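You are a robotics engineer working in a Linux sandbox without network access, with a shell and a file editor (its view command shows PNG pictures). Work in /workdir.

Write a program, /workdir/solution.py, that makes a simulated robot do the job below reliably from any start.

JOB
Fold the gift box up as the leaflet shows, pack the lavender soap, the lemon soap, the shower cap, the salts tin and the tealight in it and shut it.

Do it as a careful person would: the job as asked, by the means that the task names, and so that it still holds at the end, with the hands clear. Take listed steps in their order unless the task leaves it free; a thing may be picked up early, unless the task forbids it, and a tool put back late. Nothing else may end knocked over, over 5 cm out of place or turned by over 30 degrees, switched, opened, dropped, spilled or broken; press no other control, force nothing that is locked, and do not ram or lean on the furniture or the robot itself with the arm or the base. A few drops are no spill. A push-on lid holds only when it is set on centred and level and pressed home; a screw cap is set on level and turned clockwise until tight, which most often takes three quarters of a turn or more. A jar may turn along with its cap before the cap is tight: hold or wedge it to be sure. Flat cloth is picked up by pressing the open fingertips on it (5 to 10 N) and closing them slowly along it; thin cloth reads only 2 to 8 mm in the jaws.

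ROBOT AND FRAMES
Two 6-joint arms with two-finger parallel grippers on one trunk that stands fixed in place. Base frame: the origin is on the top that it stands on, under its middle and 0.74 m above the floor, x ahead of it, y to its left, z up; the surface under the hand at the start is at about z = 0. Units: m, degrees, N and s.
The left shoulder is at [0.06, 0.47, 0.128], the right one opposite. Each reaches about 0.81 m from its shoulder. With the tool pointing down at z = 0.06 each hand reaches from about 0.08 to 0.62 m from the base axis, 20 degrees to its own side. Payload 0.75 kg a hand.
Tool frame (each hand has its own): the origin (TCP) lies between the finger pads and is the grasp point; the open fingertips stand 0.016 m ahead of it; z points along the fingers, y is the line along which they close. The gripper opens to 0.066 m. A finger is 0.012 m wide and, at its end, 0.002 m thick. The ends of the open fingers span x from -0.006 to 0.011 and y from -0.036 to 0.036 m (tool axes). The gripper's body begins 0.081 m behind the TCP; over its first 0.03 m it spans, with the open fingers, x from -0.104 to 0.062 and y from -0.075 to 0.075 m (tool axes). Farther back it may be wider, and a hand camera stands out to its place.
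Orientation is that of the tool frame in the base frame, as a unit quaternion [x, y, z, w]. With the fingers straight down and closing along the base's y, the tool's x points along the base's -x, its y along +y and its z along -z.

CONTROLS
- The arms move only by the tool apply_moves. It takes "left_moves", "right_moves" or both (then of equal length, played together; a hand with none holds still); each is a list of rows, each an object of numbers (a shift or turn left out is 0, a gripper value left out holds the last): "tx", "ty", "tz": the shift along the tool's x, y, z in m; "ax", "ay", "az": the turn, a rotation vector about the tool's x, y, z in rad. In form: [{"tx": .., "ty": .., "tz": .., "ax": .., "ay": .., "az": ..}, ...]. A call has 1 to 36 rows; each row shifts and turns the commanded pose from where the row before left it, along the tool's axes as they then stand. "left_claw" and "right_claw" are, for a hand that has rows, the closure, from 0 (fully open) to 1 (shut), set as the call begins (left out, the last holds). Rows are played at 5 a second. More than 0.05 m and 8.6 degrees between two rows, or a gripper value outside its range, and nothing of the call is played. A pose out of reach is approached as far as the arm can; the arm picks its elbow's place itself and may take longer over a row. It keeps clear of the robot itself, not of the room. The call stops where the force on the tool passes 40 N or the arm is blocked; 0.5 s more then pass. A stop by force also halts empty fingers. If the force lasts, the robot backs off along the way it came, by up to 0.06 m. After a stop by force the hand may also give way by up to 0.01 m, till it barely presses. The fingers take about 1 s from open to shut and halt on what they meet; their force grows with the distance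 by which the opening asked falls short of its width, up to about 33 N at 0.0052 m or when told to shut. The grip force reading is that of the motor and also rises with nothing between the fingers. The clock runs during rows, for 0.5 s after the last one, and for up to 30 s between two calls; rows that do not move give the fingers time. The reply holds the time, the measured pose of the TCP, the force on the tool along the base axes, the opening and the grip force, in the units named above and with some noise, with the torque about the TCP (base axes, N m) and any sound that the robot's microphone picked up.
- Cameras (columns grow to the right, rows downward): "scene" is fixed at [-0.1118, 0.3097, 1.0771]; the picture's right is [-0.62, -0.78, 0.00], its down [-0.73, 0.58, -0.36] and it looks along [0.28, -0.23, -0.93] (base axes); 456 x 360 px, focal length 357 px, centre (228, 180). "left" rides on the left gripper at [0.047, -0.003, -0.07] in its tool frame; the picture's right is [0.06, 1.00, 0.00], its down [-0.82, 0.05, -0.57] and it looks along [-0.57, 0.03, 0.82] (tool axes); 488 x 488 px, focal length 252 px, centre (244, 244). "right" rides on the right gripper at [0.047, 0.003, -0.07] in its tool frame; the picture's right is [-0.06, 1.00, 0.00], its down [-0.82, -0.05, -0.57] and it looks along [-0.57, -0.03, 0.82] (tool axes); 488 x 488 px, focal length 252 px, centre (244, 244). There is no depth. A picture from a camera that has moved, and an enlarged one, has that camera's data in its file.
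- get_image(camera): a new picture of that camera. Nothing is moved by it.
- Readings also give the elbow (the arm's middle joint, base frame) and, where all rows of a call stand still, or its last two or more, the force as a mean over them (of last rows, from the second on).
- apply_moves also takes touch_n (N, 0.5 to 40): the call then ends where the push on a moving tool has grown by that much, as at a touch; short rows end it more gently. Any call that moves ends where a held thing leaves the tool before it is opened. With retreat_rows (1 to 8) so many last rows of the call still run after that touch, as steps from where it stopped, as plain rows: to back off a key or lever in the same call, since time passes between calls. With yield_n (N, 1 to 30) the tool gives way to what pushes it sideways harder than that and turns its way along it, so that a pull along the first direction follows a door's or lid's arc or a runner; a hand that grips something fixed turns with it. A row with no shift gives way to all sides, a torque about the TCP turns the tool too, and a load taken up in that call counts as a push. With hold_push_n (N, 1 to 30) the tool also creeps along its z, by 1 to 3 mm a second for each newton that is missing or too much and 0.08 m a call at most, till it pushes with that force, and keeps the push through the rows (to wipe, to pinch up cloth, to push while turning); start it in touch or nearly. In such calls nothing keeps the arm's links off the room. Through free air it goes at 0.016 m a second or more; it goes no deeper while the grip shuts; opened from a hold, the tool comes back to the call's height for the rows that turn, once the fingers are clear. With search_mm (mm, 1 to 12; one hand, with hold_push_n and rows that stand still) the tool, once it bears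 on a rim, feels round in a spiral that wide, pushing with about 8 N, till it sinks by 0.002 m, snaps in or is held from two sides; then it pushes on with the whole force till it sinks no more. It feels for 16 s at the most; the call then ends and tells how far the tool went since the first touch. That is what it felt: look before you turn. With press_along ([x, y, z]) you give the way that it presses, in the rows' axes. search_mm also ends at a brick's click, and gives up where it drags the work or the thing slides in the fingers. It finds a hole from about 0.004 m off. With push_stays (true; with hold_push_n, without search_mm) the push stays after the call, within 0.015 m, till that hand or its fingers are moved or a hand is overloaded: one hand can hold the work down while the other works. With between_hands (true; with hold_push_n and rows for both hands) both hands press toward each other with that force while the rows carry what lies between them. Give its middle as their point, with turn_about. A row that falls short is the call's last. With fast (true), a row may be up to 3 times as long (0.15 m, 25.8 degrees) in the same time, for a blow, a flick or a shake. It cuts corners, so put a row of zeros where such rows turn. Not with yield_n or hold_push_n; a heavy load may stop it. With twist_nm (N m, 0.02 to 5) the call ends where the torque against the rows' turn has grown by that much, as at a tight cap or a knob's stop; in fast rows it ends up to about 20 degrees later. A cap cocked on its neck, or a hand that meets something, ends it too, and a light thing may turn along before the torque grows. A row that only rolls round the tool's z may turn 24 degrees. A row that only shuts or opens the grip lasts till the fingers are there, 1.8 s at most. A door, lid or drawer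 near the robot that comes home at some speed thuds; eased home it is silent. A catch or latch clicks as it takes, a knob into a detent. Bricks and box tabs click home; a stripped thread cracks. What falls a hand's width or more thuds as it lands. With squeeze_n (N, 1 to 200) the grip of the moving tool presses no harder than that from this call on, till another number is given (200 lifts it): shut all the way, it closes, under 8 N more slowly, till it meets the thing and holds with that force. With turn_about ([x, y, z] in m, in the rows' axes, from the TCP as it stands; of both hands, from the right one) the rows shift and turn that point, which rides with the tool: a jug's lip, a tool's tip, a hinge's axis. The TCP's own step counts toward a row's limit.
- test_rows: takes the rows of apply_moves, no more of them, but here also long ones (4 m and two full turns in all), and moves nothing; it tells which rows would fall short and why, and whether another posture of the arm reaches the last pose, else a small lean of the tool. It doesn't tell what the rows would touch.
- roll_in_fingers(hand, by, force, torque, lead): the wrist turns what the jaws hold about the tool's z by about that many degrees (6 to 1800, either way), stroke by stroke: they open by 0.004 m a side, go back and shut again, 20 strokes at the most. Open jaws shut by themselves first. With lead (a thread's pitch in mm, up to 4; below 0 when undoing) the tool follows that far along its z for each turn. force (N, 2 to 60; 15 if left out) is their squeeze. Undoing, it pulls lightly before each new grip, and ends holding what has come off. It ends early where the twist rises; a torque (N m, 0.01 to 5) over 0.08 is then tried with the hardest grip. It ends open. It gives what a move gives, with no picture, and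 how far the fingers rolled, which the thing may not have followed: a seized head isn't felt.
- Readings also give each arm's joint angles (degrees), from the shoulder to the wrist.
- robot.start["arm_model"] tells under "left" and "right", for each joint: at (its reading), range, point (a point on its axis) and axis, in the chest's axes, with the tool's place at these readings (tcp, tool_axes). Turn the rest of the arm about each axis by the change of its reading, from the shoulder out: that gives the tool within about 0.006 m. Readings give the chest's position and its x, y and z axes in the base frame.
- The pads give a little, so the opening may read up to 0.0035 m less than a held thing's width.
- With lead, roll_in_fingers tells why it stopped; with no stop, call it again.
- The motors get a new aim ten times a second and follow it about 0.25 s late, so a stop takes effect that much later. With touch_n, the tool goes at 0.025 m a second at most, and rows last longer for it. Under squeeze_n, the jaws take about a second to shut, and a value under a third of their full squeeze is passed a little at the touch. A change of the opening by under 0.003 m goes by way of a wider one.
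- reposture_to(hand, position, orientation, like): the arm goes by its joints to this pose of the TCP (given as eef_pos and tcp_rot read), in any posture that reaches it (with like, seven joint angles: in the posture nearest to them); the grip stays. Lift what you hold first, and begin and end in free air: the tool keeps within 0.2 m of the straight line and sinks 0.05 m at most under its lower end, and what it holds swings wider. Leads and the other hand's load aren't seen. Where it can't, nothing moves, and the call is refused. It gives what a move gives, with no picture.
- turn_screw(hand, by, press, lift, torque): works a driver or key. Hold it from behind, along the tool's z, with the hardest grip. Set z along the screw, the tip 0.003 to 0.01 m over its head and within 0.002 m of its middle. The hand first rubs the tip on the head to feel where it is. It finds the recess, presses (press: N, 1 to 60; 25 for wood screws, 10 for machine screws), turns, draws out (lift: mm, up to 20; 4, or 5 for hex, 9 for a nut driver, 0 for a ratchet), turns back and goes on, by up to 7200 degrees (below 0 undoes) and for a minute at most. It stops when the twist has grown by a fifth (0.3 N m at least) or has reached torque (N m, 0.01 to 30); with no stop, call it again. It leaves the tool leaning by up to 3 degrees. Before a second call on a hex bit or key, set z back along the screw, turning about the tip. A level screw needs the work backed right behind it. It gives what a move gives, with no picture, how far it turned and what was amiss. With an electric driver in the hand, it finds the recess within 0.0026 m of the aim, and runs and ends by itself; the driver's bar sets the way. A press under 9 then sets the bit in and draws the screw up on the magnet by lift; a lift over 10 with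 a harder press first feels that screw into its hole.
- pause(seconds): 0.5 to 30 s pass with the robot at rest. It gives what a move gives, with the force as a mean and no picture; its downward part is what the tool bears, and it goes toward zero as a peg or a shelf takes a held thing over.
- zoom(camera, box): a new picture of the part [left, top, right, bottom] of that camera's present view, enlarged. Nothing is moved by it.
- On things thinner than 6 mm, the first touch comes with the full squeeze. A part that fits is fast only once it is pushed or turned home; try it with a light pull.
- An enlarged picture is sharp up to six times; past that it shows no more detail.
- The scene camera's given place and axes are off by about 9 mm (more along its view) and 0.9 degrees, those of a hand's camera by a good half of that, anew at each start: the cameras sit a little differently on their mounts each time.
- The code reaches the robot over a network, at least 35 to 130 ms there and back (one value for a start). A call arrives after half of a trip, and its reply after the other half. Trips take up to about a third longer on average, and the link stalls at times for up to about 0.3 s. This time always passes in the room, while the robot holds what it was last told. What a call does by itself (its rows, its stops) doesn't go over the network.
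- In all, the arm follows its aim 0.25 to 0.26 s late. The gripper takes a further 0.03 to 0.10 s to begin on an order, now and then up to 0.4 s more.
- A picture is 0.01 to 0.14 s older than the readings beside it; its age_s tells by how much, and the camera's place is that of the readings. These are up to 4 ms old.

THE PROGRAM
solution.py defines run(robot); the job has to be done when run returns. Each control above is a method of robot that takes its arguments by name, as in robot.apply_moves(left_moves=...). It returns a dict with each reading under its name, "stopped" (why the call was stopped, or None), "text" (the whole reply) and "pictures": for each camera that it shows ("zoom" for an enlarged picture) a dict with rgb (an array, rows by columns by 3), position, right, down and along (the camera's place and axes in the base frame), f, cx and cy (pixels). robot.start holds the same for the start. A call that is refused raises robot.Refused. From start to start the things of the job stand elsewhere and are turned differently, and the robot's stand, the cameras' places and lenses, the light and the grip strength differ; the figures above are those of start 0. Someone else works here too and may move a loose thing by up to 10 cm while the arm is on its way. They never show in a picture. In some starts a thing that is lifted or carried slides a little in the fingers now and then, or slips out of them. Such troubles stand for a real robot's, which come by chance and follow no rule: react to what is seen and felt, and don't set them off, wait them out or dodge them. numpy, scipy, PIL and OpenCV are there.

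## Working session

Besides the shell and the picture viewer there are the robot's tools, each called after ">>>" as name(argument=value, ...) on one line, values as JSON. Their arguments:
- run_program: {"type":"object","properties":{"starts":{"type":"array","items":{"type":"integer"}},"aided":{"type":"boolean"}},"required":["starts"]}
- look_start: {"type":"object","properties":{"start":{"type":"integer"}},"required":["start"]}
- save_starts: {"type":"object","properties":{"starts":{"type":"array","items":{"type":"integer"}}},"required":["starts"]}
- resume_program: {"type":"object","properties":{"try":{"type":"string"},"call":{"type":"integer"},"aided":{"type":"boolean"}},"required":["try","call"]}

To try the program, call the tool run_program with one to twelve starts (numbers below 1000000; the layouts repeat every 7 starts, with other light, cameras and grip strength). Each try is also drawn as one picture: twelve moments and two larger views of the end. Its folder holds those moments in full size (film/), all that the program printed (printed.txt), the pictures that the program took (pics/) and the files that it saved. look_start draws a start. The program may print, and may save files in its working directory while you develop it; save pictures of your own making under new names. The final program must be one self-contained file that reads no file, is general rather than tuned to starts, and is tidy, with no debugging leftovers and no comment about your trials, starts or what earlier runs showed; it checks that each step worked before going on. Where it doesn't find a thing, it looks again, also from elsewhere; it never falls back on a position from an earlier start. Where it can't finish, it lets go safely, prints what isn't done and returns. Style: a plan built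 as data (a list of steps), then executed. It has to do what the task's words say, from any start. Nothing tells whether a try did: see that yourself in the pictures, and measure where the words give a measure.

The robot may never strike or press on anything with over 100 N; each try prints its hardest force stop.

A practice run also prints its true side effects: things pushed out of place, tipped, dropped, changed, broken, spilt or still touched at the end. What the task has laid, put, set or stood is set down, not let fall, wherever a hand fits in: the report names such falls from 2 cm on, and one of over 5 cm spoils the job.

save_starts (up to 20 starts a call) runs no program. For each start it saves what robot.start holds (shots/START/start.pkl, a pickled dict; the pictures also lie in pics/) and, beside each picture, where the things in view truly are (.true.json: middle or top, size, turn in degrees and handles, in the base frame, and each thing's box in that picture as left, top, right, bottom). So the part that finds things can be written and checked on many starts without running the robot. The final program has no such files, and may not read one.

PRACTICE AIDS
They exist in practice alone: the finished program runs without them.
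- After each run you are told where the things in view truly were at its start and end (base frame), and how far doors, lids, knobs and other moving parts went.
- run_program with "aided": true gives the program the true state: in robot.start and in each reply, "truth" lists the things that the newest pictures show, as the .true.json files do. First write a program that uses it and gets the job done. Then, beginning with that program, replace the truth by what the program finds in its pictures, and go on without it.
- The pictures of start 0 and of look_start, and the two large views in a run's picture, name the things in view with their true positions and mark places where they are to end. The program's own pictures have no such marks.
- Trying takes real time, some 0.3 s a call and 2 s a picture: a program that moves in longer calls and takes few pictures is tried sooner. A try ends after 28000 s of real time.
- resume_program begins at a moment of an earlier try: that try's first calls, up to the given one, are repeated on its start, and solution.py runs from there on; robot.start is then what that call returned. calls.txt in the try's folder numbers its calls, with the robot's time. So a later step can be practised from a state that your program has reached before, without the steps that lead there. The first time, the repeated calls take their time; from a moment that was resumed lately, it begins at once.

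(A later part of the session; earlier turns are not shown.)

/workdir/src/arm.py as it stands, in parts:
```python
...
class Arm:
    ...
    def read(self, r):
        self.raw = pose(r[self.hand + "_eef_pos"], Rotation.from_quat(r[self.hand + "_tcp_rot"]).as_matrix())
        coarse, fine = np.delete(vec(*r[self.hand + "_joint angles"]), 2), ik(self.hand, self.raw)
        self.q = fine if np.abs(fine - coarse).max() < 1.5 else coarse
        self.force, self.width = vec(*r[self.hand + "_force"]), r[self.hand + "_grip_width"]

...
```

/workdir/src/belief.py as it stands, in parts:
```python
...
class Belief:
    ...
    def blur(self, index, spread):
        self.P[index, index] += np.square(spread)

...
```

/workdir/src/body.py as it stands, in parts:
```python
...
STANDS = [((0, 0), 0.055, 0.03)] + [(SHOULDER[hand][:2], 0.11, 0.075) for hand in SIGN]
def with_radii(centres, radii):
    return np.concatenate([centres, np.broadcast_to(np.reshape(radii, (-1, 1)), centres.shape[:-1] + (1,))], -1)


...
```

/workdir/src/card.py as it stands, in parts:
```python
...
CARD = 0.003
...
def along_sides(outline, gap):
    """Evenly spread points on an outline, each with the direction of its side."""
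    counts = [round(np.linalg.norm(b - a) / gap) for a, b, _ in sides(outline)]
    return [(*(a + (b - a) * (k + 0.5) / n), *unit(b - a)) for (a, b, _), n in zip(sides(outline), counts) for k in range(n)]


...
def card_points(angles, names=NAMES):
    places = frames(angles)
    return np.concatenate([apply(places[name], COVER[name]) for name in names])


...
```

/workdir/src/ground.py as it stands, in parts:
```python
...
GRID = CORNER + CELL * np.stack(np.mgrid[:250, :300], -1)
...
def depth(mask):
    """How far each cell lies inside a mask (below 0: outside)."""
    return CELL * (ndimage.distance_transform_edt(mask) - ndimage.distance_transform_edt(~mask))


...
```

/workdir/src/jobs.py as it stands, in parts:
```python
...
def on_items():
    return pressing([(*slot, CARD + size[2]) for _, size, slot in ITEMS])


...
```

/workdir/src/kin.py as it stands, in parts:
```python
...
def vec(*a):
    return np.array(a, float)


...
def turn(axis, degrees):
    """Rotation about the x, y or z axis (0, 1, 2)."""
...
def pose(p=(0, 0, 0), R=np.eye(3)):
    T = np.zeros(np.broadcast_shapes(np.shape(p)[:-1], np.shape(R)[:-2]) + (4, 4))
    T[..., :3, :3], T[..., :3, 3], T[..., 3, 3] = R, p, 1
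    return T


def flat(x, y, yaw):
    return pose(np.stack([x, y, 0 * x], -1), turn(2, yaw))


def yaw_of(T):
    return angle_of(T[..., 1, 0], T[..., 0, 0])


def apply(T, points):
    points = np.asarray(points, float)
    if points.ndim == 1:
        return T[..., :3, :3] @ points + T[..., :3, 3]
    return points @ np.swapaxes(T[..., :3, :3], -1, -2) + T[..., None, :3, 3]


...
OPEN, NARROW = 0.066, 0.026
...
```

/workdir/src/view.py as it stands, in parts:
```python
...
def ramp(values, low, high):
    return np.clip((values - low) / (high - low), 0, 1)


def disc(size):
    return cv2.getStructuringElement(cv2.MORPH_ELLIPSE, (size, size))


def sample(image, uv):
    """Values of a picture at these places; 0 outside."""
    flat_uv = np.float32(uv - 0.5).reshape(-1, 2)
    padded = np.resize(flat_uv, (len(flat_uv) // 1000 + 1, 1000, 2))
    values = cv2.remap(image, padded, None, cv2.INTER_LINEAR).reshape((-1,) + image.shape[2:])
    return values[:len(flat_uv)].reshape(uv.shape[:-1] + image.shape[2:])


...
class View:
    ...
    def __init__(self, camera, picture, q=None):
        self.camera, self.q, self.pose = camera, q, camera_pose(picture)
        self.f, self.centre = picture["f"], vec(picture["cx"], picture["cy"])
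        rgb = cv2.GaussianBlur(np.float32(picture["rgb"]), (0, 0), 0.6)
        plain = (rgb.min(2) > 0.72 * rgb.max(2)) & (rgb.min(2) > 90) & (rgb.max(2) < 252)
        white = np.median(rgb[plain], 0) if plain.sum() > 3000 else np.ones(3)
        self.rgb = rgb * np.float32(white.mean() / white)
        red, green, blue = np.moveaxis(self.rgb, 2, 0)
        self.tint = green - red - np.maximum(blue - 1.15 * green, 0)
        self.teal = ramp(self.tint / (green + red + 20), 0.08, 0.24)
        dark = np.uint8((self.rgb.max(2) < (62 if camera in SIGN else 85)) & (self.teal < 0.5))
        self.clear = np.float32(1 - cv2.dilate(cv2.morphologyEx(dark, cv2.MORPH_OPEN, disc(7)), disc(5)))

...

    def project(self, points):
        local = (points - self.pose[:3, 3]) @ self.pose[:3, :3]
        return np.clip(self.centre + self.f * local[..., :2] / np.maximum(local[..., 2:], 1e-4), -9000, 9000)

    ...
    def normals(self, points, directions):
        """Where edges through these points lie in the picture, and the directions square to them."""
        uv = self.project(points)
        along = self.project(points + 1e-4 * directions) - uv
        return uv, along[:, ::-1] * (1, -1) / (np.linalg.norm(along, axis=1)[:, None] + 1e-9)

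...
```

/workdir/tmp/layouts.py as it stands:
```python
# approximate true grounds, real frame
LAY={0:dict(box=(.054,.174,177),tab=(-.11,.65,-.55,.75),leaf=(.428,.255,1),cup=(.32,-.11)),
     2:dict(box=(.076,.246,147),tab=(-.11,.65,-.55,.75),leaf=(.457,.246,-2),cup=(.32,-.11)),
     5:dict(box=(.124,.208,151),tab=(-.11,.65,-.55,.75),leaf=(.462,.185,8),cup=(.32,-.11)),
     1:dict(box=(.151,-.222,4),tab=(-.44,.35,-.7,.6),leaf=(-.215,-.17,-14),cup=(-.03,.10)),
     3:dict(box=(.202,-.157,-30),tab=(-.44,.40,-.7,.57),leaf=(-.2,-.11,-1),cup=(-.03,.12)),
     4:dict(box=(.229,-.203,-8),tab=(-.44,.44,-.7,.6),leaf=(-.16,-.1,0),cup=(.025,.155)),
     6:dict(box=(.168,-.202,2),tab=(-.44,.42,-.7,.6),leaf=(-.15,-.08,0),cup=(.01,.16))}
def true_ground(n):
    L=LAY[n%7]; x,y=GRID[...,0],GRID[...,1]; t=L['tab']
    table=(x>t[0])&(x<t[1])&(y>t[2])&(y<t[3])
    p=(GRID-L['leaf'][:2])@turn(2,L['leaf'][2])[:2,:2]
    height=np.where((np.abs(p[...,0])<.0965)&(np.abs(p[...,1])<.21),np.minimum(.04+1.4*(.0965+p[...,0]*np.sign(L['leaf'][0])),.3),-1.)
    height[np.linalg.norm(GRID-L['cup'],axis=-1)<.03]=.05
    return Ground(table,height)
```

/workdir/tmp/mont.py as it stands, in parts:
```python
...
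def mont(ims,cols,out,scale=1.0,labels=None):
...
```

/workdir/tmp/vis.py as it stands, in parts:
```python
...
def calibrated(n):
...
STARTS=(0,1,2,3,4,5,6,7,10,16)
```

View /workdir/tmp/a.png

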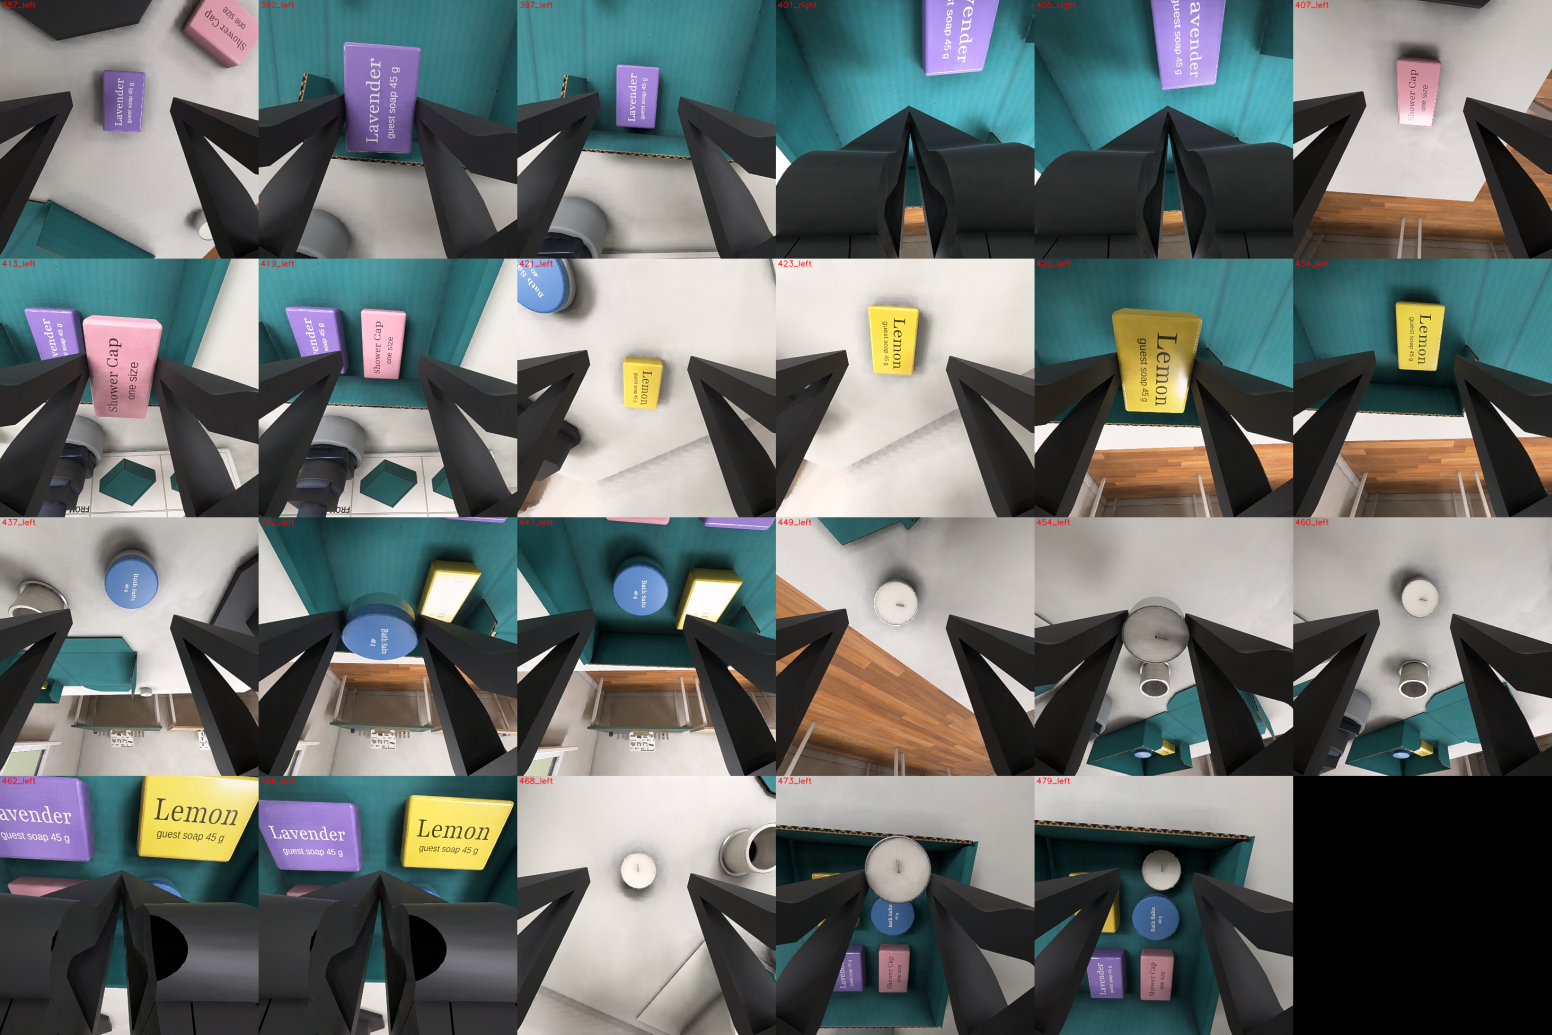

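```bash
cd /workdir && cat > src/item.py <<'EOF'


# ---------------------------------------------------------------- the items
class Item:
    """A thing to be packed; its pose lies under its middle, with x along its length."""

    def __init__(self, name, size, slot, hue, saturation, skirt):
        self.name, self.size, self.slot, self.round = name, vec(*size), vec(*slot, CARD), size[0] == size[1]
        self.hue, self.saturation, self.skirt = hue, saturation, skirt
        self.pose, self.holder = None, None
        x, y, z = self.size / 2
        if self.round:
            self.normals = turn(2, np.arange(0, 360, 15)) @ X
            self.rim, self.cores = x * self.normals, (x - z) * self.normals[::3]
        else:
            edge = np.array(along_sides([(x, -y), (x, y), (-x, y), (-x, -y)], 0.008))
            self.rim, self.normals = edge[:, :3] * (1, 1, 0), edge[:, [3, 2, 0]] * (1, -1, 0)
            self.cores = vec(*[(i * (x - z), j * (y - z), 0) for i in (-1, -0.33, 0.33, 1) for j in (-1, 1)])

    def stances(self):
        """Its pose, and for a round one the same turned every way."""
        return self.pose @ pose(R=turn(2, np.arange(0, 180, 15) if self.round else [0]))

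    @property
    def balls(self):
        return with_radii(apply(self.pose, self.cores + self.size[2] / 2 * Z), 0.575 * self.size[2])


# name, size, place in the box, hue (None: white), saturation, how far down its sides the colour goes
ITEMS = [("shower cap", (0.068, 0.04, 0.018), (-0.05, -0.03), 341, 0.26, 0.018),
         ("lavender soap", (0.062, 0.042, 0.02), (-0.05, 0.036), 260, 0.35, 0.02),
         ("lemon soap", (0.062, 0.042, 0.02), (0.04, 0.038), 52, 0.6, 0.02),
         ("salts tin", (0.05, 0.05, 0.02), (0.017, -0.026), 215, 0.55, 0.006),
         ("tealight", (0.038, 0.038, 0.018), (0.068, -0.03), None, 0, 0)]
EOF
sed -i 's/for _, size, slot in ITEMS\]/for _, size, slot, *_ in ITEMS]/' src/jobs.py
cat > src/find.py <<'EOF'


# ---------------------------------------------------------------- finding things
def search(score, tries, spread, chance, rounds=6, keep=12):
    """Improve on some tries by scattering new ones ever closer round the best; returns the best ones and their scores."""
    scores = np.concatenate([score(chunk) for chunk in np.array_split(tries, len(tries) // 1000 + 1)])
    for k in range(rounds):
        best = np.argsort(-scores)[:keep]
        new = np.repeat(tries[best], 12, 0)
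        new += chance.normal(size=new.shape) * spread * 0.6 ** k
        tries, scores = np.r_[tries[best], new], np.r_[scores[best], score(new)]
    return tries[scores.argmax()], scores.max()


def seek_box(views, angles, tries, chance):
    """Of some poses of the box (x, y, yaw) and those near them, the one that best covers the teal in these views."""
    points = card_points(angles)
    points = points[chance.permutation(len(points))[:200]]
    fields = [cv2.GaussianBlur(view.clear * (2.5 * view.teal - 1.5), (0, 0), 1.5) for view in views]

    def score(tries):
        placed = apply(flat(*tries.T), points)
        return sum(sample(field, view.project(placed)).mean(1) for view, field in zip(views, fields))
    return search(score, tries, vec(0.015, 0.015, 5), chance, 7, 25)[0]


def likeness(view, item):
    """How much each pixel looks like the item; for the white one, how light it is."""
    hue, saturation, value = np.moveaxis(view.hsv, 2, 0)
    if item.hue is None:
        return 10 * np.log(view.rgb.min(2) + 20)
    off = np.abs((hue - item.hue + 180) % 360 - 180)
    return ramp(off, 22, 12) * ramp(saturation / item.saturation, 0.25, 0.65) * ramp(value, 0.15, 0.25)


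def outline_match(view, field, item, poses):
    """For each pose of an item: how well its outline fits a view, summed over the outline, and how much of it is seen."""
    eye = apply(np.linalg.inv(poses), view.pose[:3, 3])
    facing = ((eye[:, None] - item.rim) * item.normals).sum(-1) > 0
    rim = item.rim + (item.size[2] - item.skirt * facing)[..., None] * Z
    least = 1.2 * np.linalg.norm(eye[0]) / view.f
    gaps = np.maximum(vec(0.001, 0.003, 0.006), least)[:, None, None, None] * item.normals
    inner, outer = (view.project(apply(poses, rim + s * gaps)) for s in (-1, 1))
    seen = sample(view.clear, inner) * sample(view.clear, outer)
    fit = np.clip(sample(field, inner) - sample(field, outer), -1, 1)
    if item.hue is None:
        fit -= ramp(sample(view.hsv[..., 1], inner), 0.15, 0.3)
    else:
        fit = 0.75 * fit + 0.25 * ramp(np.linalg.norm(sample(view.rgb, inner) - sample(view.rgb, outer), axis=-1), 10, 70)
    return (fit * seen).mean((0, 2)), seen.mean((0, 2))


def fit_item(views, item, near, spread, chance, count=300):
    """The pose near a given one (within spread: x, y, turn, z) at which an item fits the views best, and how well."""
    fields = [likeness(view, item) for view in views]

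    def placed(tries):
        return near @ pose(tries[:, [0, 1, 3]], turn(2, tries[:, 2]))

    def score(tries):
        fit, seen = np.sum([outline_match(view, field, item, placed(tries)) for view, field in zip(views, fields)], 0)
        return fit / np.maximum(seen, 0.6 * len(views) ** 0.5) - 0.01 * ((tries / (spread + 1e-9)) ** 2)[:, [0, 1, 3]].sum(1)
    spread = vec(*spread) * (1, 1, not item.round, 1)
    best, quality = search(score, spread * chance.uniform(-1, 1, (count, 4)), np.minimum(spread, (0.004, 0.004, 10, 0.004)), chance, 7, 6)
    return placed(best[None])[0], quality


def from_above(view, image, height=0.0):
    """A picture's values for the cells of the grid."""
    return sample(image, view.project(np.dstack([GRID, np.full(GRID.shape[:2], height)])))


def seek_item(views, item, allowed, chance):
    """The pose on the allowed cells at which an item fits the views best, and how well."""
    total = 0
    for view in views:
        field, clear = (from_above(view, image, item.size[2]) for image in (likeness(view, item), view.clear))
        middle = cv2.blur(field, (5, 5))
        around = ndimage.percentile_filter(field, 70, footprint=disc(11) & ~np.pad(disc(7), 2)) if item.hue is None else 0
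        total += np.clip(middle - around, -0.3, 1) * (cv2.blur(clear, (7, 7)) > 0.9)
    total = np.where(allowed & (total == ndimage.maximum_filter(total, 9)), total, -99)
    peaks = GRID.reshape(-1, 2)[np.argsort(-total.ravel())[:8 if item.hue is None else 2]]
    return max((fit_item(views, item, pose((*xy, 0)), (0.012, 0.012, 90, 0), chance, 120) for xy in peaks), key=lambda fit: fit[1])


def stamp(balls, margin):
    """The cells that lie under some balls."""
    return (cdist(GRID.reshape(-1, 2), balls[:, :2]) - balls[:, 3]).min(1).reshape(GRID.shape[:2]) < margin


def hull(mask):
    return cv2.fillConvexPoly(np.zeros(mask.shape, "u1"), cv2.convexHull(cv2.findNonZero(np.uint8(mask))), 1) > 0


def share(views, masks):
    """For each cell, in what share of the views that see it a mask holds; one half where none does."""
    seen = [from_above(view, view.clear) > 0.9 for view in views]
    return (sum(a * b for a, b in zip(seen, masks)) + 0.05) / (sum(seen) + 0.1)


def map_table(views, middle):
    """The table: the plain stretch round a point on it, with all that lies on it."""
    plain = share(views, [from_above(view, view.hsv[..., 1]) < 0.16 for view in views])
    floor = share(views, [from_above(view, ramp(view.hsv[..., 1], 0.2, 0.24) * (1 - view.teal)) for view in views])
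    labels, _ = ndimage.label(cv2.morphologyEx(np.uint8(plain > 0.7), cv2.MORPH_OPEN, disc(7)))
    near = labels[np.linalg.norm(GRID - middle, axis=-1) < 0.3]
    return ndimage.binary_fill_holes(hull(np.isin(labels, near[near > 0])) & (floor < 0.55))


def map_things(views, table, known, middle):
    """How high things stand that are not known; a large one is taken to slope back, away from the middle."""
    masks = []
    for view in views:
        sharp = cv2.morphologyEx(np.log(view.rgb.min(2) + 20), cv2.MORPH_GRADIENT, disc(3)) > 0.13
        marks = from_above(view, np.maximum(sharp, view.teal) * cv2.erode(view.clear, disc(5))) > 0.4
        masks.append(cv2.morphologyEx(np.uint8(marks & ~known & (depth(table) > 0.012)), cv2.MORPH_CLOSE, disc(11)))
    things = cv2.morphologyEx(np.uint8((share(views, masks) > 0.55) & ~known), cv2.MORPH_OPEN, disc(5))
    labels, count = ndimage.label(things)
    height = np.full(table.shape, -1.0)
    for k in range(1, count + 1):
        cells = cv2.dilate(np.uint8(hull(labels == k)), disc(3)) > 0
        ahead = (GRID[cells] - middle) @ (turn(2, np.arange(0, 360, 2)) @ X)[:, :2].T
        behind = ahead[:, ahead.min(0).argmax()] - ahead.min(0).max()
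        height[cells] = np.maximum(height[cells], np.minimum(0.04 + 1.4 * behind, 0.3) if cells.sum() > 400 else 0.05)
    return height
EOF
python3 - <<'EOF'
s=open('/workdir/src/view.py').read()
s=s.replace("        red, green, blue =","        self.hsv = cv2.cvtColor(self.rgb / 255, cv2.COLOR_RGB2HSV)\n        red, green, blue =")
s=s.replace('''    def project(self''','''    def hide(self, balls):
        """Leave out what lies behind these balls."""
        depths = (balls[:, :3] - self.pose[:3, 3]) @ self.pose[:3, 2]
        ahead = depths > 0.05
        for uv, radius in zip(self.project(balls[ahead, :3]), self.f * balls[ahead, 3] / depths[ahead]):
            cv2.circle(self.clear, np.int32(uv).tolist(), int(radius) + 1, 0, -1)

    def project(self''')
open('/workdir/src/view.py','w').write(s)
EOF
cat > tmp/t6.py <<'EOF'
exec(open('/workdir/tmp/vis.py').read()+open('/workdir/tmp/layouts.py').read())
ims=[];ch=np.random.default_rng(0)
POSTS=np.array([(0,0,z,.05 if z<.07 else .03) for z in np.arange(.02,1,.02)])
for n in list(map(int,sys.argv[1:])) or STARTS:
    d,T,B,V=calibrated(n); t0=time.time(); box=flat(*B.x[BOX]); t=T['gift box']
    sc=[B.view('scene',r['pic']) for r in d['log'] if r['cam']=='scene']
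    for v in sc: v.pose=v.given
    b=seek_box(sc[-2:],{},np.mgrid[-.1:.5:.035,-.45:.46:.035,-180:180:12].reshape(3,-1).T,ch); out='%d box %s %.1fs |'%(n,np.round((b-B.x[BOX]+(0,0,180))%(9,9,360)*0+(b-B.x[BOX])*(1000,1000,1)),time.time()-t0)
    for v in V:
        v.hide(np.concatenate([POSTS]+[balls(h,q,OPEN) for h,q in v.arms.items() if h!=v.camera]))
    table=map_table(V,box[:2,3]); card=stamp(with_radii(apply(box,card_points({})),0),.02)
    stands=stamp(np.array([(*xy,0,r) for xy,r,_ in STANDS]),.0)
    items=[Item(*a) for a in ITEMS]; known=card|stands; allowed=table&~stands
    for i in items:
        i.pose,q=seek_item(V,i,allowed,ch); t=T[i.name]; known=known|stamp(i.balls,.02); allowed&=~stamp(i.balls,.012)
        out+=' %s %.0f,%.0f,%.0f q%.2f'%(i.name[:3],*(i.pose[:2,3]-t['centre'][:2])*1000,0 if i.round else (yaw_of(i.pose)-t['yaw']+90)%180-90,q)
    out+=' next %.2f'%seek_item(V,i,allowed,ch)[1]
    H=map_things(V,table,known,box[:2,3]); print(out,'%.1fs'%(time.time()-t0))
    im=np.uint8(sum(from_above(v,v.rgb*v.clear[...,None]) for v in V)/(sum(from_above(v,v.clear) for v in V)+.01)[...,None]*.9)[...,::-1].copy()
    im[H>0]=im[H>0]*.5+np.c_[0*H[H>0],H[H>0]*400,0*H[H>0]+120]
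    g=true_ground(n)
    for m,c in ((table,(255,0,0)),(g.distance[...,0]==0,(0,255,0))): cv2.drawContours(im,cv2.findContours(np.uint8(m),cv2.RETR_LIST,1)[0],-1,c,1)
    ims.append(im[::-1,::-1]); pickle.dump((table,H),open(f'/workdir/tmp/ground{n}.pkl','wb'))
mont(ims,5,'/workdir/tmp/a.png',1.05)
EOF
python3 tmp/t6.py
```

```text
0 box [ -24. -151. -181.] 0.9s | sho 6,-1,-1 q0.72 lav 5,-2,-1 q0.71 lem 6,-0,1 q0.81 sal 5,-1,0 q0.87 tea 5,-1,0 q0.98 next 0.38 20.2s
1 box [ -39.  169. -170.] 0.7s | sho 0,-3,1 q0.83 lav -0,-3,-1 q0.85 lem -2,-3,-0 q0.88 sal -2,-2,0 q0.91 tea 0,-4,0 q0.97 next 0.20 19.2s
2 box [ -88. -103. -183.] 0.8s | sho 4,3,0 q0.85 lav 3,1,-0 q0.81 lem 3,3,0 q0.87 sal 1,3,0 q0.93 tea 4,1,0 q0.85 next 0.58 21.6s
3 box [ 1. 42.  3.] 0.8s | sho 6,-1,1 q0.69 lav 6,2,-0 q0.87 lem 6,0,-1 q0.91 sal 7,0,0 q0.91 tea 67,-413,0 q0.37 next 0.81 21.8s
4 box [ -5. -10.   0.] 0.8s | sho 6,-1,0 q0.77 lav 4,-0,-1 q0.87 lem 2,0,-0 q0.90 sal 3,-1,0 q0.94 tea 3,-4,0 q0.87 next 0.64 26.7s
5 box [ -81. -145. -177.] 1.0s | sho -2,-2,-0 q0.78 lav -2,-1,0 q0.76 lem -1,-1,-1 q0.88 sal -1,-0,0 q0.91 tea -87,350,0 q0.23 next 0.23 21.6s
6 box [ 15. -27.  -2.] 0.7s | sho -5,-2,1 q0.60 lav -4,-4,-0 q0.78 lem -4,-4,1 q0.90 sal -3,-3,0 q0.92 tea -3,-2,0 q0.88 next 0.56 22.3s
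7 box [14. 18. -5.] 1.0s | sho 5,-4,-1 q0.71 lav 5,-5,-3 q0.68 lem 5,-2,-0 q0.79 sal 5,-3,0 q0.89 tea 5,-3,0 q0.97 next 0.22 26.4s
10 box [-48.  -5.  -1.] 0.8s | sho 11,-3,-1 q0.78 lav 13,1,-13 q0.61 lem 9,-1,-1 q0.91 sal 8,-0,0 q0.94 tea 9,-4,0 q0.90 next 0.54 23.3s
16 box [-19.  21.   6.] 0.8s | sho 2,3,-1 q0.72 lav 2,3,1 q0.72 lem 2,5,-0 q0.81 sal 1,4,0 q0.91 tea 66,172,0 q0.16 next 0.17 25.0s
```

View /workdir/tmp/a.png

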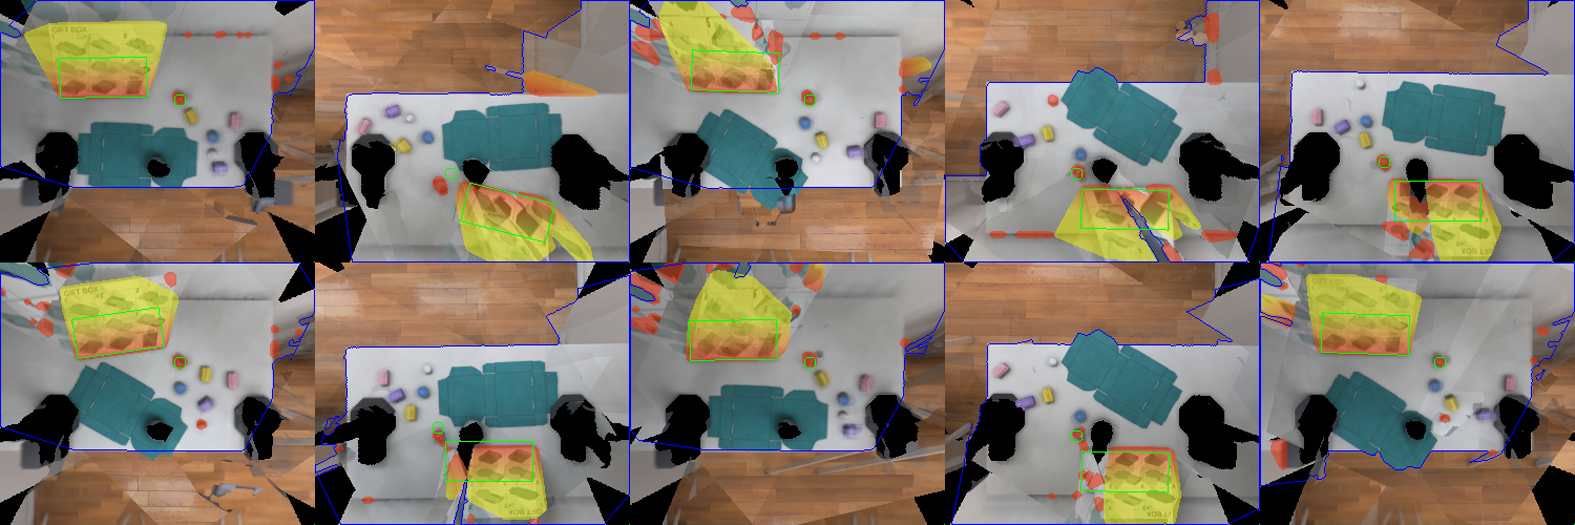

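```bash
cd /workdir; wc -l src/*.py; cat mk.sh
```

```text
    88 src/arm.py
   165 src/belief.py
    64 src/body.py
    89 src/card.py
   136 src/cell.py
    69 src/dev.py
    13 src/dev0.py
    44 src/dev1.py
   108 src/dev2.py
   125 src/find.py
    42 src/ground.py
    34 src/item.py
   229 src/jobs.py
   151 src/kin.py
   155 src/motion.py
   151 src/ops.py
     4 src/s4.py
   233 src/stage.py
   153 src/view.py
  2053 total
cd src; cat kin.py body.py card.py item.py ground.py jobs.py arm.py motion.py stage.py ops.py dev.py - > ../solution.py
```

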